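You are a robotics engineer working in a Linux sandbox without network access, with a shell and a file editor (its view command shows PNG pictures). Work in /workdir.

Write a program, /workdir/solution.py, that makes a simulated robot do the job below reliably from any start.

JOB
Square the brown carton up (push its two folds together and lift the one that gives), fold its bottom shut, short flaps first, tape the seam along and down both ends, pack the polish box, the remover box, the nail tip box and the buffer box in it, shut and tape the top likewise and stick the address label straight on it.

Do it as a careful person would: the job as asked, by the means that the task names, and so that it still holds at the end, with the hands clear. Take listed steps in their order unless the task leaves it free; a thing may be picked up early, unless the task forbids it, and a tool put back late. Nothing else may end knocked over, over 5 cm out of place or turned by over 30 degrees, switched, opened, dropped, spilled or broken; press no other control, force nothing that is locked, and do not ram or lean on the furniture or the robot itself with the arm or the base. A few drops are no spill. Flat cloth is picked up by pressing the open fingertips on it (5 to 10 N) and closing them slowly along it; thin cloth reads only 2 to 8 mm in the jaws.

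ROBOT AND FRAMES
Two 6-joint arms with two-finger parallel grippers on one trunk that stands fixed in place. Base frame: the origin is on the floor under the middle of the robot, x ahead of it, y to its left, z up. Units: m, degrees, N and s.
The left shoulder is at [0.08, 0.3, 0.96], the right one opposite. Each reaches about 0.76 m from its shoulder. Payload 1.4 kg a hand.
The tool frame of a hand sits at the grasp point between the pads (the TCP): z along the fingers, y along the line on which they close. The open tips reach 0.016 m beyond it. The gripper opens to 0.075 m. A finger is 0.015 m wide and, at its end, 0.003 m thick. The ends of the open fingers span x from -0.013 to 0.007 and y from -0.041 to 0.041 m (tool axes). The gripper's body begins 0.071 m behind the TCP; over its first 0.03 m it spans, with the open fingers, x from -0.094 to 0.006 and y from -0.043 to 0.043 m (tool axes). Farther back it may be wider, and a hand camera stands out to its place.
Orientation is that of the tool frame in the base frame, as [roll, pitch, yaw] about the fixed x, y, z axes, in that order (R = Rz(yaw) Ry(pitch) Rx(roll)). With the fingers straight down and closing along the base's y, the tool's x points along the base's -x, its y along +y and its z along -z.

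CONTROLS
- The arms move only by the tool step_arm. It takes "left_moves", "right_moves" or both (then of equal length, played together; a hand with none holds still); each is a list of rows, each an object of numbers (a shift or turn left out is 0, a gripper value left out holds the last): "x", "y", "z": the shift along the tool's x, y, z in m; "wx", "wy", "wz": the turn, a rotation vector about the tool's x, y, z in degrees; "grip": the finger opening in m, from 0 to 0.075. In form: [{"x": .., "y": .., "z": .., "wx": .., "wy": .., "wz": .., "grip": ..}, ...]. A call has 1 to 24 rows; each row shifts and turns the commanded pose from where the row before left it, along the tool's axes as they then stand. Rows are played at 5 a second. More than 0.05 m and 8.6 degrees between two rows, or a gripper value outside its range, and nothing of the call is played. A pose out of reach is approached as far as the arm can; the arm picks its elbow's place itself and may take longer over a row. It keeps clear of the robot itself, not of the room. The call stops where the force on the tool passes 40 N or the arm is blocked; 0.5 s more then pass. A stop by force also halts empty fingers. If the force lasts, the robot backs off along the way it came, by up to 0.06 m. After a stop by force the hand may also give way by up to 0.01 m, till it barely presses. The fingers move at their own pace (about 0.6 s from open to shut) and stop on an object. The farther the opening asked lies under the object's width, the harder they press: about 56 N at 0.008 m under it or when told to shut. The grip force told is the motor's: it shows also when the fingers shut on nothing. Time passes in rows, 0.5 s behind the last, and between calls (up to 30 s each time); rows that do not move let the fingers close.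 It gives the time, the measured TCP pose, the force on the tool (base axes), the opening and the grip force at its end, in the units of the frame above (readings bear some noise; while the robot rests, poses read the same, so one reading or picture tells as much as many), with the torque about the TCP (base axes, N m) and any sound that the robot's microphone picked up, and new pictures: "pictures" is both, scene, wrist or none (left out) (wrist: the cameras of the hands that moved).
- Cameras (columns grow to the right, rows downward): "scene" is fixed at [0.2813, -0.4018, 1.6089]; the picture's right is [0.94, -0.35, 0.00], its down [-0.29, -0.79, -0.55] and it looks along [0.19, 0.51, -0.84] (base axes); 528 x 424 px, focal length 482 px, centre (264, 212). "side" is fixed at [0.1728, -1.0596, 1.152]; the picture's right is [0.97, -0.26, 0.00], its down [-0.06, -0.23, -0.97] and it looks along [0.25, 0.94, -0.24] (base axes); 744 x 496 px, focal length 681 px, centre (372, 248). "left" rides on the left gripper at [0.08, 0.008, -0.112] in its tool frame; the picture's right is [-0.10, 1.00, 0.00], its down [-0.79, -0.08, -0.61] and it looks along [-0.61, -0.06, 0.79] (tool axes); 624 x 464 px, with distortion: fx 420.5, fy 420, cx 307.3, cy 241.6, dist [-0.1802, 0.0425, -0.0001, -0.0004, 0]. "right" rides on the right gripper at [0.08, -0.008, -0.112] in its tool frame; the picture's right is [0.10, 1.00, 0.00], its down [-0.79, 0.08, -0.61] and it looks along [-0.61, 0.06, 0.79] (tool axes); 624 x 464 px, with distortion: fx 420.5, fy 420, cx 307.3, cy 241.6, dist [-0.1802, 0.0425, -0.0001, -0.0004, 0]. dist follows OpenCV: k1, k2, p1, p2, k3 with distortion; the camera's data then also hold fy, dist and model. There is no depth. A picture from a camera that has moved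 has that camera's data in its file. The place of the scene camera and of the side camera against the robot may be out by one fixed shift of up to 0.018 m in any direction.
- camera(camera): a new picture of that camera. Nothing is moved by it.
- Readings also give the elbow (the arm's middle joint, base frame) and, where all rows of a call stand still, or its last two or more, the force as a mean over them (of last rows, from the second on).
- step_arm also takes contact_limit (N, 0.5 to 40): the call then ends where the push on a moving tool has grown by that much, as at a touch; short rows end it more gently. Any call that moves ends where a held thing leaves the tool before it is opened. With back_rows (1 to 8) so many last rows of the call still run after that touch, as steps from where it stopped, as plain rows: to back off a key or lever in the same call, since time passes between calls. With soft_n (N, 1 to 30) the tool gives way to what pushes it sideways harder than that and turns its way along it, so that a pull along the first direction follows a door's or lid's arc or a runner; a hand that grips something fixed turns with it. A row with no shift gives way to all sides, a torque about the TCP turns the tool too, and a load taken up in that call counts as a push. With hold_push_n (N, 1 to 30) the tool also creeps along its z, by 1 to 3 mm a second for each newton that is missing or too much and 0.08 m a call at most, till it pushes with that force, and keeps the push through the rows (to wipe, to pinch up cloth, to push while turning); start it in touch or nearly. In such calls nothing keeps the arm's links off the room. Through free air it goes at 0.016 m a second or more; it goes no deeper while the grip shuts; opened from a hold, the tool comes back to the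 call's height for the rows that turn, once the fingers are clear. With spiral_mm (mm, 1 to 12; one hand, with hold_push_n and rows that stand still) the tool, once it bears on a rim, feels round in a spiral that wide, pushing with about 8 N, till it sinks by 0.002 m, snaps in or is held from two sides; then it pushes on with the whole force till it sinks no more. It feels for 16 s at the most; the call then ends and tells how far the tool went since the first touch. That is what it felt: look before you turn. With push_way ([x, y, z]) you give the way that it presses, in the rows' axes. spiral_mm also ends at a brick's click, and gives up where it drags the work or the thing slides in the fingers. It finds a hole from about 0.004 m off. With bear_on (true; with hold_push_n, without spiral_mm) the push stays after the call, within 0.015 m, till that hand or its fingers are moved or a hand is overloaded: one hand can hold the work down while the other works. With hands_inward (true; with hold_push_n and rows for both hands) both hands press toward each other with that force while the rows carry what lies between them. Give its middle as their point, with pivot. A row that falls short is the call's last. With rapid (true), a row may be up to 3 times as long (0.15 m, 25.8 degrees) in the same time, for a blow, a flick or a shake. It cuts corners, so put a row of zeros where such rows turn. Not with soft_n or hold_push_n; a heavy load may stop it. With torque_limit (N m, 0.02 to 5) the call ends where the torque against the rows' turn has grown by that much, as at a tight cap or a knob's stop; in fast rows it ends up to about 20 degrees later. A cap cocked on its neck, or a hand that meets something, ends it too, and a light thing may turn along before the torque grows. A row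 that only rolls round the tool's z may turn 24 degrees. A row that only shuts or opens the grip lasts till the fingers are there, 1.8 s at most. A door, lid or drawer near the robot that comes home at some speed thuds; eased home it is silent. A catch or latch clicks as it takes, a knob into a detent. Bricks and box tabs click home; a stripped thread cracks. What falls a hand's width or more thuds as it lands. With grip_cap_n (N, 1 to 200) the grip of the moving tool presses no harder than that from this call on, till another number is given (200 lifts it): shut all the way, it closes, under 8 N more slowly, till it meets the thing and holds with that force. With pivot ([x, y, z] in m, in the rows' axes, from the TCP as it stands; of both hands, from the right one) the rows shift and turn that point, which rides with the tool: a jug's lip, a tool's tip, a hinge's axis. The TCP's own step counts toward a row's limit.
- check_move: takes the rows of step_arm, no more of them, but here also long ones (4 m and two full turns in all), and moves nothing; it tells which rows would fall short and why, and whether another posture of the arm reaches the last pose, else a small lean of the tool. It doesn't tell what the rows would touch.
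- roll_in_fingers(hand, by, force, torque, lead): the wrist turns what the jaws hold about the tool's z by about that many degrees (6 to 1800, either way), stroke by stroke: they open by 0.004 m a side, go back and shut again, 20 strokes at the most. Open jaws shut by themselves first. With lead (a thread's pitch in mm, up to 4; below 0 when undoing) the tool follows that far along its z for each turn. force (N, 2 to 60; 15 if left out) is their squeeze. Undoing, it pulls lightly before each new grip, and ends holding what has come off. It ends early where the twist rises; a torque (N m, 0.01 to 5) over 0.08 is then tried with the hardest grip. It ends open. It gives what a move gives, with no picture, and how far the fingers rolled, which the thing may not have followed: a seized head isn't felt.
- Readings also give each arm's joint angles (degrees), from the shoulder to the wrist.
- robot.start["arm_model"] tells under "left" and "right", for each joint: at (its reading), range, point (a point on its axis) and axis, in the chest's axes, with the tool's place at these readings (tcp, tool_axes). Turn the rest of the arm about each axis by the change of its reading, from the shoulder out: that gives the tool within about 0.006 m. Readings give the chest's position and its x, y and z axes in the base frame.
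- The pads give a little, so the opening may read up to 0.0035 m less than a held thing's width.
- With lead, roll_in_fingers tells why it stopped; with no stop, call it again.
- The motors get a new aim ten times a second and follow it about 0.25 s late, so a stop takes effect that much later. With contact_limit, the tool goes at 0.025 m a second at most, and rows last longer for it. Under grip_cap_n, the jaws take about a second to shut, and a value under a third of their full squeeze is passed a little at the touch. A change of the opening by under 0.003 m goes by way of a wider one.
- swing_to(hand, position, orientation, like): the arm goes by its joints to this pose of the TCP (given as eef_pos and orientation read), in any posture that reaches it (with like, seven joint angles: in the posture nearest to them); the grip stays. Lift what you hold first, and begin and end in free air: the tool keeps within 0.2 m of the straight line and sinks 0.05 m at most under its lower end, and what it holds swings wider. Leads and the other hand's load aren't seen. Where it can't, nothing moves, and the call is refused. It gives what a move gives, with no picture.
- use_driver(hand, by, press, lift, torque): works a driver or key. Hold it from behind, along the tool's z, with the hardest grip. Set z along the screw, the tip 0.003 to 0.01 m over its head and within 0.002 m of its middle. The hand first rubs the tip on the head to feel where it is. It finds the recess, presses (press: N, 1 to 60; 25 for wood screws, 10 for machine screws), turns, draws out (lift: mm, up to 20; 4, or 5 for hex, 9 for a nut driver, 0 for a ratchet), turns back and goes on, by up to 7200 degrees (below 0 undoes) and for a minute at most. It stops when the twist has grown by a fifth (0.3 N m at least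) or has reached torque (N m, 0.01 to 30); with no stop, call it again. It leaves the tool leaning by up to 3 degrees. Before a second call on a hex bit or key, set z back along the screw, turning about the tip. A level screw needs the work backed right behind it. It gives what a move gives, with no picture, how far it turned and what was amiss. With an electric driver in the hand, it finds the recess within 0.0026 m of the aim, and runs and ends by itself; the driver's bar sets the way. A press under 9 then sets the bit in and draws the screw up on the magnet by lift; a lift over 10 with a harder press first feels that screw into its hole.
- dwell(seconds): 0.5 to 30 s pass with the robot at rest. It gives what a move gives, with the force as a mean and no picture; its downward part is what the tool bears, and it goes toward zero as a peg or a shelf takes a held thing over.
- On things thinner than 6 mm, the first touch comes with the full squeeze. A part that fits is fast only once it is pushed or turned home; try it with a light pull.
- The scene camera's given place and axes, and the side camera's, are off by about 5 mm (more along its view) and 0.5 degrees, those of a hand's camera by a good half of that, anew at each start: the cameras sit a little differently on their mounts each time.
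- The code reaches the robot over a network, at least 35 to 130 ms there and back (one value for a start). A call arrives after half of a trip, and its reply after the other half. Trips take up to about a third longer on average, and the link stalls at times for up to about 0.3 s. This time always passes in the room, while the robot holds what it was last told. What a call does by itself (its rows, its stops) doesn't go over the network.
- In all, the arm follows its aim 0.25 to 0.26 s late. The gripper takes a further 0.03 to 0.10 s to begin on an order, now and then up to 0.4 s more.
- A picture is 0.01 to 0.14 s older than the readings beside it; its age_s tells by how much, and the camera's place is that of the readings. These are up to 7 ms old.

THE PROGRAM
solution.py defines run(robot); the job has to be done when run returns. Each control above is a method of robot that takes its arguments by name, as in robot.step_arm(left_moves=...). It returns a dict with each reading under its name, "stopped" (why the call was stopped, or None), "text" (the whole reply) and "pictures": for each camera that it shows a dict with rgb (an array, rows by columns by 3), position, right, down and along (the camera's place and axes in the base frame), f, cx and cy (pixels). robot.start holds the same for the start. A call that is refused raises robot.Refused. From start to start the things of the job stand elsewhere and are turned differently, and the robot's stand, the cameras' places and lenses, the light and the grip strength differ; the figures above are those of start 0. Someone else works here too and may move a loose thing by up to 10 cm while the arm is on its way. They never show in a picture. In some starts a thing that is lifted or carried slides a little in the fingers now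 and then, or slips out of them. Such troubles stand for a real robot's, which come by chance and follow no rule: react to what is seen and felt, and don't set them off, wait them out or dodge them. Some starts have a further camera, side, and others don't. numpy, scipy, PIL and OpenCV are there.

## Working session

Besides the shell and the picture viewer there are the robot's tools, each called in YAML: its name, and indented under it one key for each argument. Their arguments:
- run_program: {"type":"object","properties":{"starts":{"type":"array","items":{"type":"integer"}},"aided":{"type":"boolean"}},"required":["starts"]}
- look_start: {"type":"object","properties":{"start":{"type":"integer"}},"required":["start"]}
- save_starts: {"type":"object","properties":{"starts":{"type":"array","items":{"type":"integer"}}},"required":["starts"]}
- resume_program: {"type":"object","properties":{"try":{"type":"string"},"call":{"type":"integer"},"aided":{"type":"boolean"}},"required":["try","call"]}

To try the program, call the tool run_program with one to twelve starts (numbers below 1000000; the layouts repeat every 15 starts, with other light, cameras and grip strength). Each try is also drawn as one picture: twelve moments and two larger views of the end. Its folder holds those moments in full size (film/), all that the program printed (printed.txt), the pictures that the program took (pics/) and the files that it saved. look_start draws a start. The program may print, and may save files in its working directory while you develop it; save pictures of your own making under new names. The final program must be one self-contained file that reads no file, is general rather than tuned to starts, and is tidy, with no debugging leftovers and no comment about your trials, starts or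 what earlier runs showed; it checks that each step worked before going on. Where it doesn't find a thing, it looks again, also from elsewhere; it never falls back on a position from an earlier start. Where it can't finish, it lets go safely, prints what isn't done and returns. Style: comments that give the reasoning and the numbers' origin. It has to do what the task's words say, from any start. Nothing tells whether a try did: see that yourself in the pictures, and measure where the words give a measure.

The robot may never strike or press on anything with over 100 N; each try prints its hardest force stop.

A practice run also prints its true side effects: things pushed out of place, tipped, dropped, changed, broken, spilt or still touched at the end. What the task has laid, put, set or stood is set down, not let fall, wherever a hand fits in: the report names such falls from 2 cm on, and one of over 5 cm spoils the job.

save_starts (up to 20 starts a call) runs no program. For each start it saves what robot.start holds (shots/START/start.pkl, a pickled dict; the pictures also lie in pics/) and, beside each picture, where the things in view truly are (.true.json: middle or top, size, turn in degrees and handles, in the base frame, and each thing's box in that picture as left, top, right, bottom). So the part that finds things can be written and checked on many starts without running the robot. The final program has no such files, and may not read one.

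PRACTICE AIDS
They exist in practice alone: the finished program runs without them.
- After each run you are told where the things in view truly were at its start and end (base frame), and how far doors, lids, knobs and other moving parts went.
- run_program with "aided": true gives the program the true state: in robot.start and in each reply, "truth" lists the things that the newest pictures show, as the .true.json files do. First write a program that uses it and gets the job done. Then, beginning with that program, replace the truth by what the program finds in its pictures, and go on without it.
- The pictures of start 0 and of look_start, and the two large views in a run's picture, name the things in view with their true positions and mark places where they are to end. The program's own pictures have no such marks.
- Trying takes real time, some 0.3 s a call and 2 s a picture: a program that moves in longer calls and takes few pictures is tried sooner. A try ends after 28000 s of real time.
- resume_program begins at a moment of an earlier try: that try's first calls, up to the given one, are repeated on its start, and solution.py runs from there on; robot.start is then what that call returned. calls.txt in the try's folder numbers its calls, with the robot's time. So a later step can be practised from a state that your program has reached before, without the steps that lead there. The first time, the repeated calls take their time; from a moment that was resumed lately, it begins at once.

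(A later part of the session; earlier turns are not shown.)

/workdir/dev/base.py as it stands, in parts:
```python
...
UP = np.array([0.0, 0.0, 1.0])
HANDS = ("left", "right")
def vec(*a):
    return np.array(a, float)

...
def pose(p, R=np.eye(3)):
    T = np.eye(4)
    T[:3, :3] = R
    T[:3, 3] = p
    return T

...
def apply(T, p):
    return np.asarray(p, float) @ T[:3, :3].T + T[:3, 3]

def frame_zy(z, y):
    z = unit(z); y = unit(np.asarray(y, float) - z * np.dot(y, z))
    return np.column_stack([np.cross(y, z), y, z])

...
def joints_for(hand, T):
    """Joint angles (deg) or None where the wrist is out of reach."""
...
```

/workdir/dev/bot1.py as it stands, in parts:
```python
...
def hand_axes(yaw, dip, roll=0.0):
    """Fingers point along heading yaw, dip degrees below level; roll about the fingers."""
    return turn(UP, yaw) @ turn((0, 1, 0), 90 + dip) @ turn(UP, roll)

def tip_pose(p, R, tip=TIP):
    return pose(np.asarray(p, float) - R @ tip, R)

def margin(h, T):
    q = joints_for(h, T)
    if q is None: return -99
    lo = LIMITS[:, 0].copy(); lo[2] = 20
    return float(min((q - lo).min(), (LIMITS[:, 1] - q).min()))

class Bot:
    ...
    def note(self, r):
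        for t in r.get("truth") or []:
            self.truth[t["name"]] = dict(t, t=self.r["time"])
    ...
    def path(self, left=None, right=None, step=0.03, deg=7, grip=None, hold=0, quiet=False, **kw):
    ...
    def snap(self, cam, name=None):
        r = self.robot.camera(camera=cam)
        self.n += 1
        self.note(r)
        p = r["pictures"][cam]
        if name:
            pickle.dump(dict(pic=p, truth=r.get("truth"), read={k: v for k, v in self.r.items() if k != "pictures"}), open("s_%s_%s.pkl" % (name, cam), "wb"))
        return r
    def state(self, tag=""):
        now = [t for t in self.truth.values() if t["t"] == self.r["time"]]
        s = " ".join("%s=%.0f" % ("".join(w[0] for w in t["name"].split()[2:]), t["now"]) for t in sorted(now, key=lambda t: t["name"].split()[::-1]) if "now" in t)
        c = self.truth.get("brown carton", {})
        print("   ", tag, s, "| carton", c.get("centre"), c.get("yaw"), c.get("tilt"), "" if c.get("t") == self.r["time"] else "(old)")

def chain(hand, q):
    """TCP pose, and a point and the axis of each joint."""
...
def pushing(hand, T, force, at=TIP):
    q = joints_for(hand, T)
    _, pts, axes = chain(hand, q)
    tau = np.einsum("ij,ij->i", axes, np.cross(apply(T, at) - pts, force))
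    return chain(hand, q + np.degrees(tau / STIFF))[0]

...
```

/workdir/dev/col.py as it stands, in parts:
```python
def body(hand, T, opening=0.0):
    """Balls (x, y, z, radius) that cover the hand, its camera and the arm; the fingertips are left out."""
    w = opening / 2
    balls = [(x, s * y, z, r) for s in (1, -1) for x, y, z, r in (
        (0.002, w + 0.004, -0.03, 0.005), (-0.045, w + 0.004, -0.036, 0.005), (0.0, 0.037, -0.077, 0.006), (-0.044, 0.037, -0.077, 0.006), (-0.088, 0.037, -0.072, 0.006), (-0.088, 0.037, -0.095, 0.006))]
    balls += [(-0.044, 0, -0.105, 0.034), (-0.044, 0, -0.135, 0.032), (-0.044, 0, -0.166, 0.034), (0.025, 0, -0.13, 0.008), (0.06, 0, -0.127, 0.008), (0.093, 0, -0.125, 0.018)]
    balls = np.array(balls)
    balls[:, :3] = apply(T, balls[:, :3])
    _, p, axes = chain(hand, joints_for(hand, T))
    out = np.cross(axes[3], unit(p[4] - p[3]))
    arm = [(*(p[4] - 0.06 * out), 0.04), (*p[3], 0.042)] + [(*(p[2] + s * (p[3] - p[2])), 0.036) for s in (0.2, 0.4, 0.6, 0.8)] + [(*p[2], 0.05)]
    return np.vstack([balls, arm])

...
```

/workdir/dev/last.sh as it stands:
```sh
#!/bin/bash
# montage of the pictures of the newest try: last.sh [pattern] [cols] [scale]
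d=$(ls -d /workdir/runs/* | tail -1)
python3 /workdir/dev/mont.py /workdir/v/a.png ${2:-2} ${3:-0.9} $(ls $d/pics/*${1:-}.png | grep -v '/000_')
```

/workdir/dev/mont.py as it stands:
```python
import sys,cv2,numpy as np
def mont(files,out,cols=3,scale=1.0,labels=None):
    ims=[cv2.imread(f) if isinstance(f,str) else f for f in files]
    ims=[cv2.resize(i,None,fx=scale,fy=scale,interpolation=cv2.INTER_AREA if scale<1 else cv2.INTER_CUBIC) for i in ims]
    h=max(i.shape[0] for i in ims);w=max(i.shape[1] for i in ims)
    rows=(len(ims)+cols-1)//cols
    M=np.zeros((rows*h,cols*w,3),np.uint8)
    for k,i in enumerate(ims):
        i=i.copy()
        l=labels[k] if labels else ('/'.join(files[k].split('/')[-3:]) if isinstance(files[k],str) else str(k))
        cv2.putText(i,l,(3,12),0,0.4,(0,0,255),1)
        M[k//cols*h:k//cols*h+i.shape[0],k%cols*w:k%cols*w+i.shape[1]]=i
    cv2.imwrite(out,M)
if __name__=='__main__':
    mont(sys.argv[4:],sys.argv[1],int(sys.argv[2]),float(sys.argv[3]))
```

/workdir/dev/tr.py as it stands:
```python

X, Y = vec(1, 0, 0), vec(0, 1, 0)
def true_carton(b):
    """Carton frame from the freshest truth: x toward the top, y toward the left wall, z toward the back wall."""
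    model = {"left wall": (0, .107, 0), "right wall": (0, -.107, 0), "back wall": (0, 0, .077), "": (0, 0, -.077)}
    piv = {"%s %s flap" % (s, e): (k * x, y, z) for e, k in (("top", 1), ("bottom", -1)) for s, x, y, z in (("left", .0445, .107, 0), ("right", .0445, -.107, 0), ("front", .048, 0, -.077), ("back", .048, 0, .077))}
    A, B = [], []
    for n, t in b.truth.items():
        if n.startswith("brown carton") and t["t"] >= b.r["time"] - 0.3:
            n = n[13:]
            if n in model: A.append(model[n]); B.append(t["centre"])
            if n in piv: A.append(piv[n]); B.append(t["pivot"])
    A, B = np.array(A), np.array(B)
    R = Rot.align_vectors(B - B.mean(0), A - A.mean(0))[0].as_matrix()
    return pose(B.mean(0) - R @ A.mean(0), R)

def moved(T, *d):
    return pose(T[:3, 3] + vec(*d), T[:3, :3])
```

View /workdir/v/a.png

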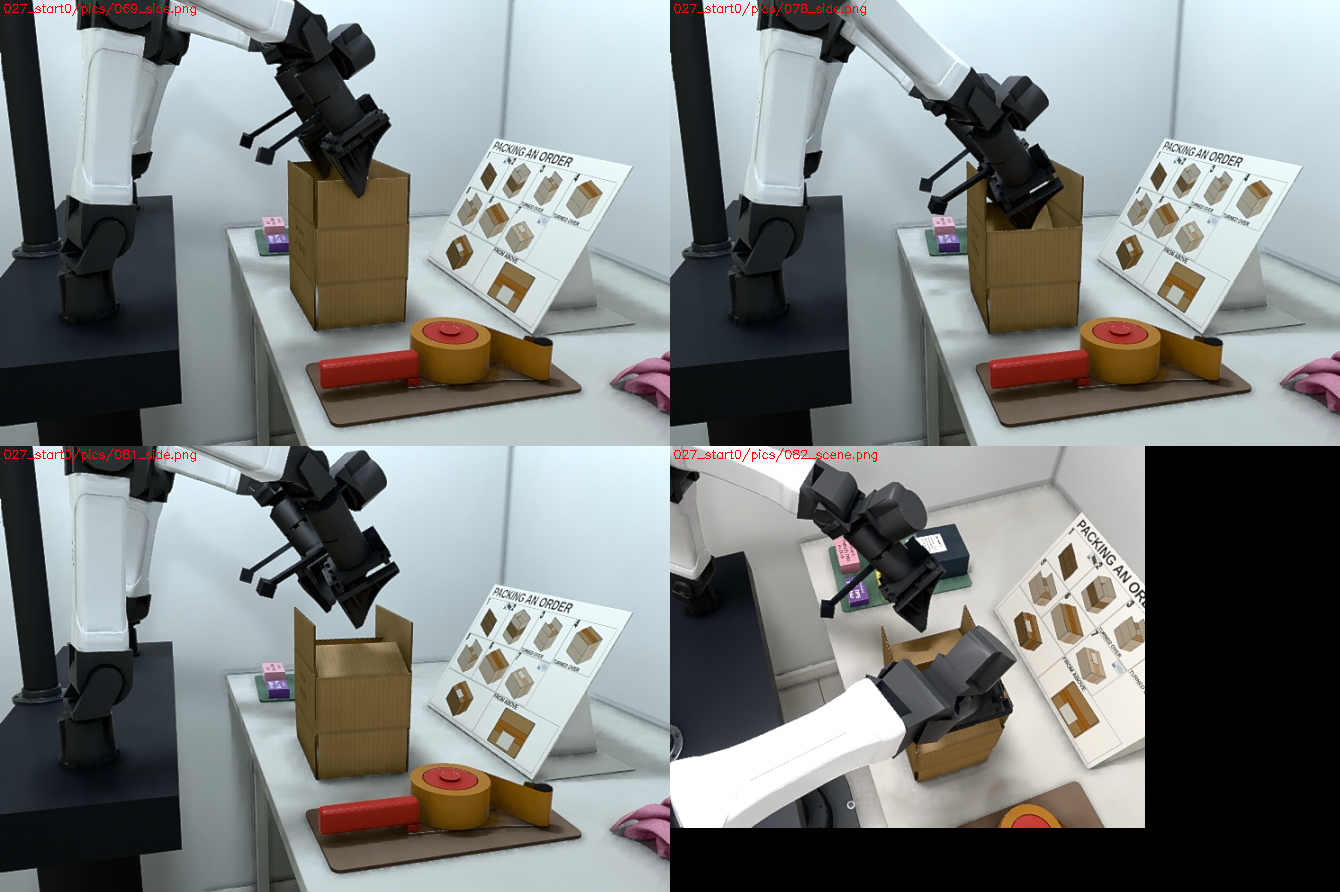

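View /workdir/start0/pics/000_scene.png

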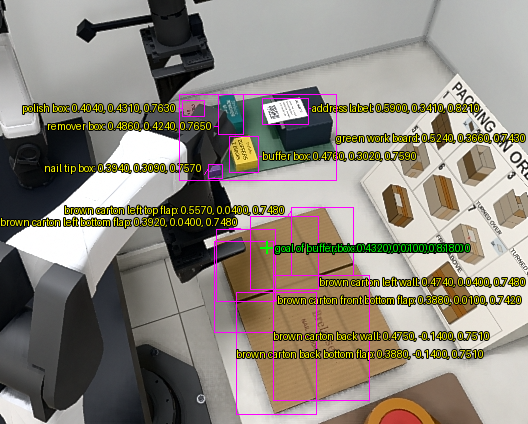

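```bash
cd /workdir; cat >> dev/tr.py <<'E'

def rim_frame(b):
    K = true_carton(b)
    s = np.sign(K[2, 0])
    y = K[:3, 1] * np.sign(K[1, 1])
    return pose(apply(K, (s * 0.048, 0, 0)), frame_zy(UP, y))

def apart(A, B):
    return (np.linalg.norm(A[:, None, :3] - B[None, :, :3], axis=2) - A[:, None, 3] - B[None, :, 3]).min()
E
cat > dev/e7.py <<'E'

def run(robot):
    b = Bot(robot)
    C = rim_frame(b); print(C)
    def go(ws, **k): 
        print("  apart %.3f" % min(apart(body("left", w["left"]), body("right", w["right"])) for w in ws))
        b.path(left=[w["left"] for w in ws], right=[w["right"] for w in ws], quiet=True, **k)
    R = dict(left=hand_axes(-45, 45), right=hand_axes(50, 65))
    def fold(a, f=0, r=0.05, back=0, up=0):
        t = math.radians(a); w = {}
        for h, s in (("left", -1), ("right", 1)):
            n = vec(s * math.cos(t), 0, math.sin(t))
            p = vec(s * (0.077 - r * math.sin(t)), -s * 0.005, r * math.cos(t) + up) + n * (0.005 + back)
            w[h] = pushing(h, C @ tip_pose(p, R[h]), -f * C[:3, :3] @ n)
        return w
    go([{h: moved(b.cmd[h], 0, 0, 0.03) for h in HANDS}, fold(0, back=0.02, up=0.05)], grip=0.0)
    go([fold(0, back=0.02), fold(0)], step=0.012); b.state("at")
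    prev = 0
    for top, f in ((30, 2), (60, 3), (90, 4), (91, 8), (92, 14)):
        go([fold(a, f) for a in np.linspace(prev, top, 4)[1:]], step=0.01, hold=3); b.state("at %d %s %s" % (top, b.r.get("left_mean force"), b.r.get("right_mean force")))
        prev = top
    b.snap("side")
    go([fold(a) for a in np.linspace(top, 30, 6)] + [fold(30, back=0.03)], step=0.012, hold=3); b.state("rel")
    b.snap("side"); print(rim_frame(b))
E
cat > dev/mk.sh <<'E'
#!/bin/bash
cd /workdir; cat dev/base.py dev/cam.py dev/bot1.py dev/col.py dev/tr.py "$@" > solution.py; python3 -m py_compile solution.py
E
chmod +x dev/mk.sh; dev/mk.sh dev/e7.py
```

```text
(no output)
```

resume_program:
  try: "027_start0"
  call: 59
  aided: true

```text
start 0: the program crashed; ended at 107 s after 0 calls; force stops 0; side effects: none; picture: runs/028_start0/film.png
truly, at the start (base frame, m): brown carton middle [0.474, 0.01, 0.742], turned -90.0 degrees; polish box middle [0.404, 0.431, 0.763], turned -95.0 degrees; brown carton inside top [0.432, 0.01, 0.818], turned -90.0 degrees; remover box middle [0.486, 0.424, 0.765], turned -95.0 degrees; nail tip box middle [0.394, 0.309, 0.757], turned -95.0 degrees; buffer box middle [0.476, 0.302, 0.759], turned -95.0 degrees; address label middle [0.59, 0.341, 0.821], turned -95.0 degrees; brown carton front bottom flap middle [0.388, 0.01, 0.742], turned to 0.0 degrees (shut 90.0, open 0.0); brown carton left bottom flap middle [0.392, 0.04, 0.748], turned to 0.0 degrees (shut 90.0, open 0.0); brown carton back bottom flap middle [0.388, -0.14, 0.751], turned to 0.0 degrees (shut 90.0, open 0.0); brown carton right bottom flap middle [0.392, -0.17, 0.744], turned to -0.0 degrees (shut 90.0, open 0.0); brown carton left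 wall middle [0.474, 0.04, 0.748], turned to 2.0 degrees (shut 90.0, open 0.0); brown carton back wall middle [0.475, -0.14, 0.751], turned to 178.0 degrees (shut 90.0, open 0.0); brown carton right wall middle [0.475, -0.17, 0.744], turned to 2.0 degrees (shut 90.0, open 0.0); green work board middle [0.524, 0.366, 0.743], turned -95.0 degrees; brown carton left top flap middle [0.557, 0.04, 0.748], turned to 0.0 degrees (shut 90.0, open 0.0)
truly, at the end (base frame, m): brown carton middle [0.376, -0.073, 0.864], turned -93.0 degrees; polish box middle [0.404, 0.431, 0.763], turned -95.0 degrees; brown carton inside top [0.453, -0.077, 0.906], turned -93.0 degrees; remover box middle [0.486, 0.424, 0.765], turned -95.0 degrees; nail tip box middle [0.394, 0.309, 0.757], turned -95.0 degrees; buffer box middle [0.476, 0.302, 0.759], turned -95.0 degrees; address label middle [0.59, 0.341, 0.821], turned -95.0 degrees; brown carton right bottom flap middle [0.449, -0.149, 0.926], turned to 62.0 degrees (shut 90.0, open 0.0); brown carton left bottom flap middle [0.457, -0.004, 0.923], turned to 67.0 degrees (shut 90.0, open 0.0); brown carton front bottom flap middle [0.376, -0.073, 0.95], turned to 0.3 degrees (shut 90.0, open 0.0); brown carton back bottom flap middle [0.53, -0.079, 0.95], turned to 0.0 degrees (shut 90.0, open 0.0); brown carton left wall middle [0.458, 0.031, 0.864], turned to 90.6 degrees (shut 90.0, open 0.0); brown carton right wall middle [0.448, -0.183, 0.864], turned to 90.6 degrees (shut 90.0, open 0.0); brown carton back wall middle [0.53, -0.079, 0.864], turned to 89.4 degrees (shut 90.0, open 0.0); brown carton left top flap middle [0.458, 0.031, 0.782], turned to 0.0 degrees (shut 90.0, open 0.0); brown carton right top flap middle [0.447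, -0.183, 0.782], turned to -0.0 degrees (shut 90.0, open 0.0)
truly, parts that move: brown carton front bottom flap turns from 90 (shut) to 0 (open) degrees: 0 at the start, 0 to 0.3 on the way, 0.3 at the end; brown carton left bottom flap turns from 90 (shut) to 0 (open) degrees: 0 at the start, 0 to 126.2 on the way, 67 at the end; brown carton back bottom flap turns from 90 (shut) to 0 (open) degrees: 0 at the start, 0 to 0 on the way, 0 at the end; brown carton right bottom flap turns from 90 (shut) to 0 (open) degrees: -0 at the start, -0 to 116.2 on the way, 62 at the end; brown carton left wall turns from 90 (shut) to 0 (open) degrees: 2 at the start, 2 to 96 on the way, 90.6 at the end; brown carton back wall turns from 90 (shut) to 0 (open) degrees: 178 at the start, 84 to 178 on the way, 89.4 at the end; brown carton right wall turns from 90 (shut) to 0 (open) degrees: 2 at the start, 2 to 96 on the way, 90.6 at the end; brown carton left top flap turns from 90 (shut) to 0 (open) degrees: 0 at the start, 0 to 0 on the way, 0 at the end
[[ 0.9989  0.047   0.      0.4528]
 [-0.047   0.9989  0.     -0.076 ]
 [ 0.      0.      1.      0.912 ]
 [ 0.      0.      0.      1.    ]]
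Traceback (most recent call last):
  File "solution.py", line 286, in run
    go([{h: moved(b.cmd[h], 0, 0, 0.03) for h in HANDS}, fold(0, back=0.02, up=0.05)], grip=0.0)
                                                         ~~~~^^^^^^^^^^^^^^^^^^^^^^^
  File "solution.py", line 284, in fold
    w[h] = pushing(h, C @ tip_pose(p, R[h]), -f * C[:3, :3] @ n)
           ~~~~~~~^^^^^^^^^^^^^^^^^^^^^^^^^^^^^^^^^^^^^^^^^^^^^^
  File "solution.py", line 209, in pushing
    _, pts, axes = chain(hand, q)
                   ~~~~~^^^^^^^^^
  File "solution.py", line 200, in chain
    for shift, axis, a in (((0, 0, 0), -s * UP, q[0]), ((0.02, 0, 0), Y, q[1]), ((0, 0, UPPER), Y, q[2] - FORE_BEND), ((0, 0, FORE), Y, q[3] + FORE_BEND),
                                                ~^^^
TypeError: 'NoneType' object is not subscriptable
```

```bash
cd /workdir; cat > dev/all.py <<'E'
for _f in "base cam bot1 col tr".split(): exec(open("/workdir/dev/%s.py" % _f).read())
E
python3 - <<'E'
exec(open("dev/all.py").read())
for h, pts in (("left", [(0.35,-0.07,1.0),(0.43,-0.07,0.915)]), ("right", [(0.555,-0.08,1.0),(0.48,-0.08,0.915)]), ("left", [(0.453,-0.14,0.915),(0.453,-0.14,0.96)])):
    print(h, pts)
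    for yaw in range(-90, 100, 15):
        print("%4d" % yaw, [int(min(margin(h, tip_pose(p, hand_axes(yaw, d))) for p in pts)) for d in range(20, 90, 10)])
E
```

```text
left [(0.35, -0.07, 1.0), (0.43, -0.07, 0.915)]
 -90 [33, 40, 49, 36, 20, -99, -99]
 -75 [49, 54, 60, 44, 27, 6, -99]
 -60 [47, 59, 66, 49, 31, 9, -99]
 -45 [47, 59, 66, 49, 31, 9, -99]
 -30 [51, 61, 62, 45, 28, 7, -99]
 -15 [40, 46, 52, 37, 21, 1, -99]
   0 [25, 34, 35, 23, 10, -99, -99]
  15 [18, 17, 11, 4, -5, -99, -99]
  30 [-99, -99, -99, -99, -99, -99, -99]
  45 [-99, -99, -99, -99, -99, -99, -99]
  60 [-99, -99, -99, -99, -99, -99, -99]
  75 [-99, -99, -99, -99, -99, -99, -99]
  90 [-99, -99, -99, -99, -99, -99, -99]
right [(0.555, -0.08, 1.0), (0.48, -0.08, 0.915)]
 -90 [-99, -99, -99, -99, -99, -99, -99]
 -75 [-99, -99, -99, -99, -99, -99, -99]
 -60 [-99, -99, -99, -99, -99, -99, -99]
 -45 [-99, -99, -99, -99, -99, -99, -99]
 -30 [22, 31, 21, -99, -99, -99, -99]
 -15 [34, 41, 44, 20, -99, -99, -99]
   0 [44, 54, 56, 34, -99, -99, -99]
  15 [38, 48, 60, 40, -99, -99, -99]
  30 [37, 47, 59, 41, -99, -99, -99]
  45 [40, 50, 57, 36, -99, -99, -99]
  60 [43, 49, 47, 24, -99, -99, -99]
  75 [28, 36, 27, -99, -99, -99, -99]
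  90 [19, -99, -99, -99, -99, -99, -99]
left [(0.453, -0.14, 0.915), (0.453, -0.14, 0.96)]
 -90 [38, 44, 27, -99, -99, -99, -99]
 -75 [54, 58, 44, 14, -99, -99, -99]
 -60 [61, 68, 51, 26, -99, -99, -99]
 -45 [60, 70, 53, 28, -99, -99, -99]
 -30 [63, 66, 49, 22, -99, -99, -99]
 -15 [47, 52, 38, 0, -99, -99, -99]
   0 [32, 38, 12, -99, -99, -99, -99]
  15 [11, -99, -99, -99, -99, -99, -99]
  30 [-99, -99, -99, -99, -99, -99, -99]
  45 [-99, -99, -99, -99, -99, -99, -99]
  60 [-99, -99, -99, -99, -99, -99, -99]
  75 [-99, -99, -99, -99, -99, -99, -99]
  90 [-99, -99, -99, -99, -99, -99, -99]
```

```bash
cd /workdir; sed -i 's/right=hand_axes(50, 65)/right=hand_axes(72, 40)/; s/up=0.05/up=0.04/' dev/e7.py; python3 - <<'E'
import re
s=open('/workdir/dev/bot1.py').read()
s=s.replace("""    q = joints_for(hand, T)
    _, pts, axes = chain(hand, q)
    tau""","""    q = joints_for(hand, T)
    if q is None: return T
    _, pts, axes = chain(hand, q)
    tau""")
open('/workdir/dev/bot1.py','w').write(s)
s=open('/workdir/dev/col.py').read()
s=s.replace("    _, p, axes = chain(hand, joints_for(hand, T))","    if joints_for(hand, T) is None: return balls\n    _, p, axes = chain(hand, joints_for(hand, T))")
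open('/workdir/dev/col.py','w').write(s)
E
dev/mk.sh dev/e7.py
```

```text
(no output)
```

resume_program:
  try: "027_start0"
  call: 59
  aided: true

```text
start 0: the program ran to its end; ended at 126 s after 10 calls; force stops 0; side effects: order back bottom is still touched; picture: runs/029_start0/film.png
truly, at the start (base frame, m): brown carton middle [0.474, 0.01, 0.742], turned -90.0 degrees; polish box middle [0.404, 0.431, 0.763], turned -95.0 degrees; brown carton inside top [0.432, 0.01, 0.818], turned -90.0 degrees; remover box middle [0.486, 0.424, 0.765], turned -95.0 degrees; nail tip box middle [0.394, 0.309, 0.757], turned -95.0 degrees; buffer box middle [0.476, 0.302, 0.759], turned -95.0 degrees; address label middle [0.59, 0.341, 0.821], turned -95.0 degrees; brown carton front bottom flap middle [0.388, 0.01, 0.742], turned to 0.0 degrees (shut 90.0, open 0.0); brown carton left bottom flap middle [0.392, 0.04, 0.748], turned to 0.0 degrees (shut 90.0, open 0.0); brown carton back bottom flap middle [0.388, -0.14, 0.751], turned to 0.0 degrees (shut 90.0, open 0.0); brown carton right bottom flap middle [0.392, -0.17, 0.744], turned to -0.0 degrees (shut 90.0, open 0.0); brown carton left wall middle [0.474, 0.04, 0.748], turned to 2.0 degrees (shut 90.0, open 0.0); brown carton back wall middle [0.475, -0.14, 0.751], turned to 178.0 degrees (shut 90.0, open 0.0); brown carton right wall middle [0.475, -0.17, 0.744], turned to 2.0 degrees (shut 90.0, open 0.0); green work board middle [0.524, 0.366, 0.743], turned -95.0 degrees; brown carton left top flap middle [0.557, 0.04, 0.748], turned to 0.0 degrees (shut 90.0, open 0.0)
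truly, at the end (base frame, m): brown carton middle [0.387, -0.057, 0.864], turned -99.0 degrees; polish box middle [0.404, 0.431, 0.763], turned -95.0 degrees; brown carton inside top [0.463, -0.07, 0.906], turned -99.0 degrees; remover box middle [0.486, 0.424, 0.765], turned -95.0 degrees; nail tip box middle [0.394, 0.309, 0.757], turned -95.0 degrees; buffer box middle [0.476, 0.302, 0.759], turned -95.0 degrees; address label middle [0.59, 0.341, 0.821], turned -95.0 degrees; brown carton back bottom flap middle [0.535, -0.081, 0.95], turned to 6.1 degrees (shut 90.0, open 0.0); brown carton front bottom flap middle [0.388, -0.058, 0.95], turned to 1.4 degrees (shut 90.0, open 0.0); brown carton right bottom flap middle [0.451, -0.141, 0.926], turned to 62.2 degrees (shut 90.0, open 0.0); brown carton back wall middle [0.539, -0.081, 0.864], turned to 89.8 degrees (shut 90.0, open 0.0); brown carton left bottom flap middle [0.475, 0.001, 0.923], turned to 66.9 degrees (shut 90.0, open 0.0); brown carton right wall middle [0.446, -0.175, 0.864], turned to 90.2 degrees (shut 90.0, open 0.0); brown carton left wall middle [0.48, 0.036, 0.864], turned to 90.2 degrees (shut 90.0, open 0.0); brown carton front top flap middle [0.386, -0.057, 0.778], turned to -1.2 degrees (shut 90.0, open 0.0); brown carton back top flap middle [0.537, -0.081, 0.778], turned to 3.6 degrees (shut 90.0, open 0.0)
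truly, parts that move: brown carton front bottom flap turns from 90 (shut) to 0 (open) degrees: 0 at the start, 0 to 5.7 on the way, 1.4 at the end; brown carton left bottom flap turns from 90 (shut) to 0 (open) degrees: 0 at the start, 0 to 67 on the way, 66.9 at the end; brown carton back bottom flap turns from 90 (shut) to 0 (open) degrees: 0 at the start, 0 to 6.3 on the way, 6.1 at the end; brown carton right bottom flap turns from 90 (shut) to 0 (open) degrees: -0 at the start, -0 to 62.6 on the way, 62.2 at the end; brown carton left wall turns from 90 (shut) to 0 (open) degrees: 2 at the start, 2 to 90.6 on the way, 90.2 at the end; brown carton back wall turns from 90 (shut) to 0 (open) degrees: 178 at the start, 89.4 to 178 on the way, 89.8 at the end; brown carton right wall turns from 90 (shut) to 0 (open) degrees: 2 at the start, 2 to 90.6 on the way, 90.2 at the end; brown carton left top flap turns from 90 (shut) to 0 (open) degrees: 0 at the start, 0 to 0 on the way, -0 at the end
[[ 0.9989  0.0461  0.      0.4528]
 [-0.0461  0.9989  0.     -0.076 ]
 [ 0.      0.      1.      0.912 ]
 [ 0.      0.      0.      1.    ]]
  apart 0.114
  apart 0.093
    at bbf=4 fbf=2 lbf=67 rbf=62 btf=0 ftf=2 ltf=0 rtf=-0 bw=90 lw=90 rw=90 | carton [0.367, -0.071, 0.864] -93.0 90 
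  apart 0.044
    at 30 [-10.6, 3.43, 4.43] [9.69, -0.95, 3.52] bbf=6 fbf=5 lbf=67 rbf=62 btf=2 ftf=-1 ltf=0 rtf=-0 bw=90 lw=90 rw=90 | carton [0.372, -0.071, 0.864] -95.0 90 
  apart 0.026
    at 60 [-17.43, 9.06, 18.96] [15.82, -1.04, 6.46] bbf=6 fbf=6 lbf=67 rbf=62 btf=10 ftf=-9 ltf=0 rtf=-0 bw=90 lw=90 rw=90 | carton [0.386, -0.074, 0.863] -95.0 90 
  apart 0.028
    at 90 [-19.27, 8.04, 19.24] [14.77, -3.22, 12.02] bbf=6 fbf=6 lbf=67 rbf=62 btf=19 ftf=-17 ltf=0 rtf=0 bw=90 lw=90 rw=90 | carton [0.397, -0.075, 0.861] -95.0 90 
  apart 0.033
    at 91 [-17.86, 4.32, 19.58] [12.99, -3.33, 17.58] bbf=6 fbf=6 lbf=67 rbf=63 btf=19 ftf=-17 ltf=-0 rtf=0 bw=90 lw=90 rw=90 | carton [0.397, -0.075, 0.861] -95.0 90 
  apart 0.037
#7 L t=121 tip [ 0.39  -0.088  0.918] err [ -6. -43.  37.] 13.4d F [-2.0, 1.3, 0.4] w 0.0000 stopped in row 5 (right hand): the arm was blocked (hand on something  
#7 R t=121 tip [ 0.573 -0.091  0.983] err [107.  10.  91.] 35.7d F [-0.5, 0.1, 5.4] w 0.0001 stopped in row 5 (right hand): the arm was blocked (hand on something  
    at 92 None None bbf=1 fbf=1 lbf=67 rbf=62 ftf=-5 ltf=-0 rtf=0 bw=92 lw=88 rw=88 | carton [0.408, -0.082, 0.864] -91.0 90 
  apart 0.023
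    rel bbf=6 fbf=1 lbf=67 rbf=62 ftf=-1 ltf=-0 rtf=0 bw=90 lw=90 rw=90 | carton [0.387, -0.057, 0.864] -99.0 90 
[[ 0.9874  0.158   0.      0.463 ]
 [-0.158   0.9874  0.     -0.0693]
 [ 0.      0.      1.      0.912 ]
 [ 0.      0.      0.      1.    ]]
```

```bash
cd /workdir; bash dev/last.sh
```

```text
(no output)
```

View /workdir/v/a.png

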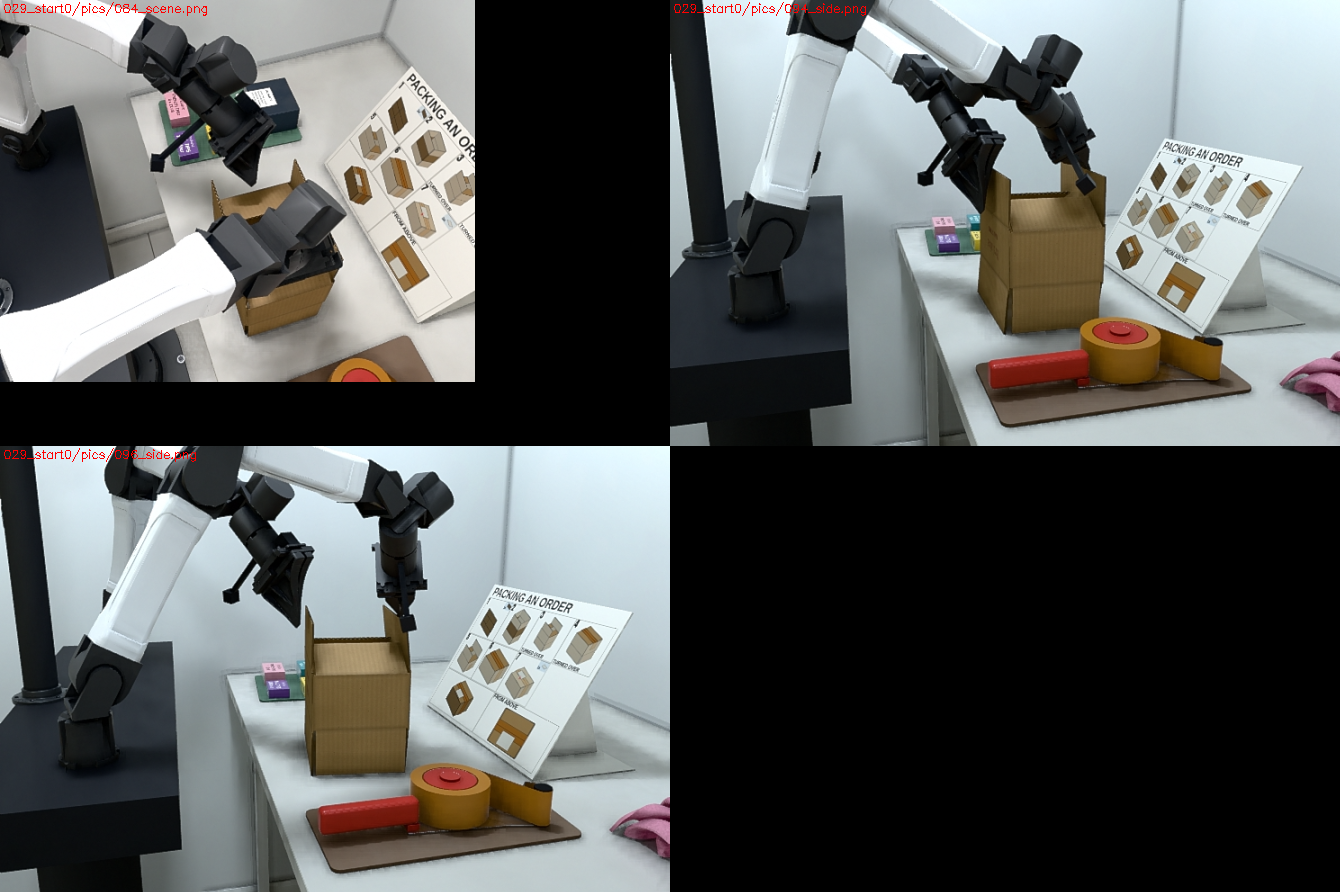

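```bash
cd /workdir; cat > dev/e8.py <<'E'

def run(robot):
    b = Bot(robot)
    C = rim_frame(b)
    def go(ws, **k): b.path(left=[w["left"] for w in ws], right=[w["right"] for w in ws], quiet=True, **k)
    def at(w, z, f=0, out=0.004):
        return {h: pushing(h, C @ tip_pose((0, s * (0.1085 + out - w / 2), z), hand_axes(0, 66)), vec(0, 0, -f)) for h, s in (("left", 1), ("right", -1))}
    go([at(0.05, 0.06)], grip=0.05)
    go([at(0.05, 0.0, 2), at(0.05, -0.04, 3)], step=0.008, hold=3); b.state("down")
    b.snap("side")
    for w in (0.04, 0.03, 0.02, 0.012):
        go([at(w, -0.04, 2, 0)], grip=w, hold=3, grip_cap_n=20); b.state("w %.3f %.4f %.1f" % (w, b.r["left_gripper_width"], b.r["left_grasp_force"]))
    b.snap("side")
    go([at(0.05, -0.04)], grip=0.05, hold=3, grip_cap_n=200); b.state("open")
    go([at(0.05, 0.06)], step=0.01, hold=3); b.state("up")
    b.snap("side"); print(rim_frame(b))
E
dev/mk.sh dev/e8.py
```

```text
(no output)
```

resume_program:
  try: "027_start0"
  call: 59
  aided: true

```text
start 0: the program ran to its end; ended at 124 s after 11 calls; force stops 0; side effects: none; picture: runs/030_start0/film.png
truly, at the start (base frame, m): brown carton middle [0.474, 0.01, 0.742], turned -90.0 degrees; polish box middle [0.404, 0.431, 0.763], turned -95.0 degrees; brown carton inside top [0.432, 0.01, 0.818], turned -90.0 degrees; remover box middle [0.486, 0.424, 0.765], turned -95.0 degrees; nail tip box middle [0.394, 0.309, 0.757], turned -95.0 degrees; buffer box middle [0.476, 0.302, 0.759], turned -95.0 degrees; address label middle [0.59, 0.341, 0.821], turned -95.0 degrees; brown carton front bottom flap middle [0.388, 0.01, 0.742], turned to 0.0 degrees (shut 90.0, open 0.0); brown carton left bottom flap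 middle [0.392, 0.04, 0.748], turned to 0.0 degrees (shut 90.0, open 0.0); brown carton back bottom flap middle [0.388, -0.14, 0.751], turned to 0.0 degrees (shut 90.0, open 0.0); brown carton right bottom flap middle [0.392, -0.17, 0.744], turned to -0.0 degrees (shut 90.0, open 0.0); brown carton left wall middle [0.474, 0.04, 0.748], turned to 2.0 degrees (shut 90.0, open 0.0); brown carton back wall middle [0.475, -0.14, 0.751], turned to 178.0 degrees (shut 90.0, open 0.0); brown carton right wall middle [0.475, -0.17, 0.744], turned to 2.0 degrees (shut 90.0, open 0.0); green work board middle [0.524, 0.366, 0.743], turned -95.0 degrees; brown carton left top flap middle [0.557, 0.04, 0.748], turned to 0.0 degrees (shut 90.0, open 0.0)
truly, at the end (base frame, m): brown carton middle [0.377, -0.065, 0.864], turned -94.0 degrees; polish box middle [0.404, 0.431, 0.763], turned -95.0 degrees; brown carton inside top [0.453, -0.07, 0.906], turned -94.0 degrees; remover box middle [0.486, 0.424, 0.765], turned -95.0 degrees; nail tip box middle [0.394, 0.309, 0.757], turned -95.0 degrees; buffer box middle [0.476, 0.302, 0.759], turned -95.0 degrees; brown carton left bottom flap middle [0.456, -0.005, 0.902], turned to 99.7 degrees (shut 90.0, open 0.0); brown carton right bottom flap middle [0.449, -0.143, 0.901], turned to 100.3 degrees (shut 90.0, open 0.0); brown carton front bottom flap middle [0.377, -0.065, 0.95], turned to 1.4 degrees (shut 90.0, open 0.0); brown carton back bottom flap middle [0.529, -0.083, 0.95], turned to 0.0 degrees (shut 90.0, open 0.0); brown carton left wall middle [0.461, 0.033, 0.864], turned to 87.4 degrees (shut 90.0, open 0.0); brown carton right wall middle [0.445, -0.18, 0.864], turned to 87.4 degrees (shut 90.0, open 0.0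); brown carton back wall middle [0.529, -0.083, 0.864], turned to 92.6 degrees (shut 90.0, open 0.0); brown carton left top flap middle [0.461, 0.033, 0.782], turned to 0.0 degrees (shut 90.0, open 0.0); brown carton right top flap middle [0.445, -0.18, 0.782], turned to -0.0 degrees (shut 90.0, open 0.0); brown carton front top flap middle [0.377, -0.065, 0.778], turned to 1.0 degrees (shut 90.0, open 0.0)
truly, parts that move: brown carton front bottom flap turns from 90 (shut) to 0 (open) degrees: 0 at the start, 0 to 1.9 on the way, 1.4 at the end; brown carton left bottom flap turns from 90 (shut) to 0 (open) degrees: 0 at the start, 0 to 166.6 on the way, 99.7 at the end; brown carton back bottom flap turns from 90 (shut) to 0 (open) degrees: 0 at the start, 0 to 0 on the way, 0 at the end; brown carton right bottom flap turns from 90 (shut) to 0 (open) degrees: -0 at the start, -0 to 169.5 on the way, 100.3 at the end; brown carton left wall turns from 90 (shut) to 0 (open) degrees: 2 at the start, 2 to 90.6 on the way, 87.4 at the end; brown carton back wall turns from 90 (shut) to 0 (open) degrees: 178 at the start, 89.4 to 178 on the way, 92.6 at the end; brown carton right wall turns from 90 (shut) to 0 (open) degrees: 2 at the start, 2 to 90.6 on the way, 87.4 at the end; brown carton left top flap turns from 90 (shut) to 0 (open) degrees: 0 at the start, 0 to 0 on the way, 0 at the end
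    down bbf=0 fbf=0 lbf=128 rbf=128 btf=1 ftf=2 ltf=0 rtf=-0 bw=89 lw=91 rw=91 | carton [0.376, -0.073, 0.864] -93.0 90 
    w 0.040 0.0380 2.5 bbf=0 fbf=2 lbf=138 rbf=136 btf=0 ftf=2 ltf=0 rtf=-0 bw=91 lw=89 rw=89 | carton [0.376, -0.073, 0.864] -93.0 90 
#5 L t=116 tip [0.457 0.017 0.874] err [ 2. -1.  4.] 1.1d F [0.7, -1.0, 0.9] w 0.0303 stopped in row 4 (right hand): the held thing left the tool; the comma 
#5 R t=116 tip [ 0.449 -0.171  0.874] err [ 3. -1.  3.] 1.8d F [2.2, 2.3, 2.5] w 0.0338 stopped in row 4 (right hand): the held thing left the tool; the comma 
    w 0.030 0.0303 2.9 bbf=0 fbf=2 lbf=144 rbf=142 btf=0 ftf=2 ltf=0 rtf=-0 bw=91 lw=89 rw=89 | carton [0.376, -0.072, 0.864] -93.0 90 
    w 0.020 0.0202 2.9 bbf=0 fbf=2 lbf=156 rbf=156 btf=1 ftf=1 ltf=0 rtf=-0 bw=91 lw=89 rw=89 | carton [0.377, -0.072, 0.864] -93.0 90 
#7 L t=119 tip [0.457 0.028 0.872] err [2. 1. 2.] 0.4d F [-0.7, 0.8, -0.5] w 0.0125 stopped in row 4 (right hand): the held thing left the tool; the comma 
#7 R t=119 tip [ 0.45  -0.179  0.872] err [4. 0. 2.] 1.3d F [-1.8, -1.6, -0.5] w 0.0107 stopped in row 4 (right hand): the held thing left the tool; the comma 
    w 0.012 0.0125 2.8 bbf=0 fbf=2 lbf=167 rbf=170 btf=0 ftf=1 ltf=0 rtf=-0 bw=91 lw=89 rw=89 | carton [0.376, -0.07, 0.864] -92.0 90 
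    open bbf=0 fbf=2 lbf=130 rbf=137 btf=1 ftf=1 ltf=0 rtf=-0 bw=93 lw=87 rw=87 | carton [0.377, -0.06, 0.864] -94.0 90 
    up bbf=0 fbf=1 lbf=100 rbf=100 btf=1 ftf=1 ltf=0 rtf=-0 bw=93 lw=87 rw=87 | carton [0.377, -0.065, 0.864] -94.0 90 
[[ 0.996   0.0895  0.      0.453 ]
 [-0.0895  0.996   0.     -0.0737]
 [ 0.      0.      1.      0.912 ]
 [ 0.      0.      0.      1.    ]]
```

```bash
cd /workdir; cat > dev/e9.py <<'E'

def run(robot):
    b = Bot(robot)
    C = rim_frame(b)
    def go(ws, **k): b.path(left=[w["left"] for w in ws], right=[w["right"] for w in ws], quiet=True, **k)
    def at(w, z, f=0, out=0.004):
        return {h: pushing(h, C @ tip_pose((0, s * (0.1085 + out - w / 2), z), hand_axes(0, 66)), vec(0, 0, -f)) for h, s in (("left", 1), ("right", -1))}
    go([at(0.05, 0.06)], grip=0.05)
    for wait in (0, 0, 0, 0, 10, 30, 0):
        go([at(0.05, 0.0, 2), at(0.05, -0.04, 3)], step=0.015, hold=2); b.state("down")
        if wait: robot.dwell(seconds=wait)
        go([at(0.05, 0.04)], step=0.02); b.state("up after %d" % wait)
    b.r = robot.dwell(seconds=10); b.note(b.r); b.state("later")
E
dev/mk.sh dev/e9.py
```

```text
(no output)
```

resume_program:
  try: "027_start0"
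  call: 59
  aided: true

```text
start 0: the program ran to its end; ended at 186 s after 18 calls; force stops 0; side effects: none; picture: runs/031_start0/film.png
truly, at the start (base frame, m): brown carton middle [0.474, 0.01, 0.742], turned -90.0 degrees; polish box middle [0.404, 0.431, 0.763], turned -95.0 degrees; brown carton inside top [0.432, 0.01, 0.818], turned -90.0 degrees; remover box middle [0.486, 0.424, 0.765], turned -95.0 degrees; nail tip box middle [0.394, 0.309, 0.757], turned -95.0 degrees; buffer box middle [0.476, 0.302, 0.759], turned -95.0 degrees; address label middle [0.59, 0.341, 0.821], turned -95.0 degrees; brown carton front bottom flap middle [0.388, 0.01, 0.742], turned to 0.0 degrees (shut 90.0, open 0.0); brown carton left bottom flap middle [0.392, 0.04, 0.748], turned to 0.0 degrees (shut 90.0, open 0.0); brown carton back bottom flap middle [0.388, -0.14, 0.751], turned to 0.0 degrees (shut 90.0, open 0.0); brown carton right bottom flap middle [0.392, -0.17, 0.744], turned to -0.0 degrees (shut 90.0, open 0.0); brown carton left wall middle [0.474, 0.04, 0.748], turned to 2.0 degrees (shut 90.0, open 0.0); brown carton back wall middle [0.475, -0.14, 0.751], turned to 178.0 degrees (shut 90.0, open 0.0); brown carton right wall middle [0.475, -0.17, 0.744], turned to 2.0 degrees (shut 90.0, open 0.0); green work board middle [0.524, 0.366, 0.743], turned -95.0 degrees; brown carton left top flap middle [0.557, 0.04, 0.748], turned to 0.0 degrees (shut 90.0, open 0.0)
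truly, at the end (base frame, m): brown carton middle [0.387, -0.07, 0.864], turned -93.0 degrees; polish box middle [0.404, 0.431, 0.763], turned -95.0 degrees; nail tip box middle [0.394, 0.309, 0.757], turned -95.0 degrees; buffer box middle [0.476, 0.302, 0.759], turned -95.0 degrees; brown carton right bottom flap middle [0.461, -0.148, 0.916], turned to 78.3 degrees (shut 90.0, open 0.0); brown carton left bottom flap middle [0.466, -0.009, 0.916], turned to 78.1 degrees (shut 90.0, open 0.0); brown carton front bottom flap middle [0.387, -0.07, 0.95], turned to 0.3 degrees (shut 90.0, open 0.0); brown carton right wall middle [0.457, -0.185, 0.864], turned to 87.4 degrees (shut 90.0, open 0.0); brown carton left wall middle [0.47, 0.029, 0.864], turned to 87.4 degrees (shut 90.0, open 0.0); brown carton back bottom flap middle [0.54, -0.086, 0.95], turned to 0.0 degrees (shut 90.0, open 0.0); brown carton back wall middle [0.54, -0.086, 0.864], turned to 92.6 degrees (shut 90.0, open 0.0); brown carton right top flap middle [0.457, -0.185, 0.781], turned to -0.0 degrees (shut 90.0, open 0.0); brown carton left top flap middle [0.47, 0.029, 0.781], turned to -0.0 degrees (shut 90.0, open 0.0); brown carton front top flap middle [0.385, -0.07, 0.778], turned to -2.1 degrees (shut 90.0, open 0.0); brown carton back top flap middle [0.535, -0.086, 0.778], turned to 6.9 degrees (shut 90.0, open 0.0); red tape gun middle [0.484, -0.354, 0.775], turned 0.0 degrees
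truly, parts that move: brown carton front bottom flap turns from 90 (shut) to 0 (open) degrees: 0 at the start, 0 to 0.3 on the way, 0.3 at the end; brown carton left bottom flap turns from 90 (shut) to 0 (open) degrees: 0 at the start, 0 to 129.7 on the way, 78.1 at the end; brown carton back bottom flap turns from 90 (shut) to 0 (open) degrees: 0 at the start, 0 to 0 on the way, 0 at the end; brown carton right bottom flap turns from 90 (shut) to 0 (open) degrees: -0 at the start, -0 to 129.6 on the way, 78.3 at the end; brown carton left wall turns from 90 (shut) to 0 (open) degrees: 2 at the start, 2 to 90.6 on the way, 87.4 at the end; brown carton back wall turns from 90 (shut) to 0 (open) degrees: 178 at the start, 89.4 to 178 on the way, 92.6 at the end; brown carton right wall turns from 90 (shut) to 0 (open) degrees: 2 at the start, 2 to 90.6 on the way, 87.4 at the end; brown carton left top flap turns from 90 (shut) to 0 (open) degrees: 0 at the start, 0 to 0 on the way, -0 at the end
    down bbf=0 fbf=0 lbf=128 rbf=127 btf=1 ftf=2 ltf=0 rtf=-0 bw=90 lw=90 rw=90 | carton [0.376, -0.073, 0.864] -93.0 90 
    up after 0 bbf=0 fbf=0 lbf=71 rbf=68 btf=1 ftf=1 ltf=0 rtf=-0 bw=90 lw=90 rw=90 | carton [0.374, -0.071, 0.864] -93.0 90 
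    down bbf=0 fbf=0 lbf=128 rbf=129 btf=2 ftf=-0 ltf=0 rtf=-0 bw=90 lw=90 rw=90 | carton [0.376, -0.071, 0.864] -93.0 90 
    up after 0 bbf=0 fbf=0 lbf=73 rbf=71 btf=1 ftf=0 ltf=0 rtf=-0 bw=91 lw=89 rw=89 | carton [0.375, -0.071, 0.864] -93.0 90 
    down bbf=0 fbf=0 lbf=124 rbf=94 ftf=-15 ltf=0 rtf=-0 bw=93 lw=87 rw=87 | carton [0.397, -0.072, 0.862] -92.0 91 
    up after 0 bbf=0 fbf=0 lbf=73 rbf=71 btf=6 ftf=-2 ltf=0 rtf=-0 bw=91 lw=89 rw=89 | carton [0.383, -0.071, 0.864] -95.0 90 
    down bbf=0 fbf=0 lbf=125 rbf=95 ftf=-14 ltf=0 rtf=-0 bw=93 lw=87 rw=87 | carton [0.398, -0.072, 0.862] -93.0 91 
    up after 0 bbf=0 fbf=0 lbf=73 rbf=71 btf=7 ftf=-2 ltf=0 rtf=-0 bw=92 lw=88 rw=88 | carton [0.39, -0.071, 0.864] -95.0 90 
    down bbf=0 fbf=0 lbf=129 rbf=128 btf=7 ftf=-2 ltf=0 rtf=-0 bw=92 lw=88 rw=88 | carton [0.39, -0.07, 0.864] -95.0 90 
    up after 10 bbf=0 fbf=0 lbf=78 rbf=78 btf=7 ftf=-2 ltf=0 rtf=-0 bw=92 lw=88 rw=88 | carton [0.389, -0.07, 0.864] -94.0 90 
    down bbf=0 fbf=0 lbf=130 rbf=129 btf=7 ftf=-2 ltf=0 rtf=-0 bw=92 lw=88 rw=88 | carton [0.39, -0.07, 0.864] -94.0 90 
    up after 30 bbf=0 fbf=0 lbf=78 rbf=78 btf=7 ftf=-2 ltf=-0 rtf=-0 bw=92 lw=88 rw=88 | carton [0.388, -0.07, 0.864] -94.0 90 
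    down bbf=0 fbf=0 lbf=130 rbf=128 btf=7 ftf=-2 ltf=-0 rtf=-0 bw=93 lw=87 rw=87 | carton [0.389, -0.07, 0.864] -94.0 90 
    up after 0 bbf=0 fbf=0 lbf=78 rbf=78 btf=7 ftf=-2 ltf=-0 rtf=-0 bw=93 lw=87 rw=87 | carton [0.387, -0.07, 0.864] -93.0 90 
    later bbf=0 fbf=0 lbf=78 rbf=78 btf=7 ftf=-2 ltf=-0 rtf=-0 bw=93 lw=87 rw=87 | carton [0.387, -0.07, 0.864] -93.0 90
```

```bash
cd /workdir
tail -2 runs/030_start0/calls.txt; sed -i 's/((30, 2), (60, 3), (90, 4), (91, 8), (92, 14))/((30, 2), (60, 3), (90, 4), (91, 8))/; s/    b.snap("side")$/    b.snap("side"); robot.dwell(seconds=4)/' dev/e7.py; dev/mk.sh dev/e7.py
```

```text
69 123.5 s step_arm
70 123.6 s camera
```

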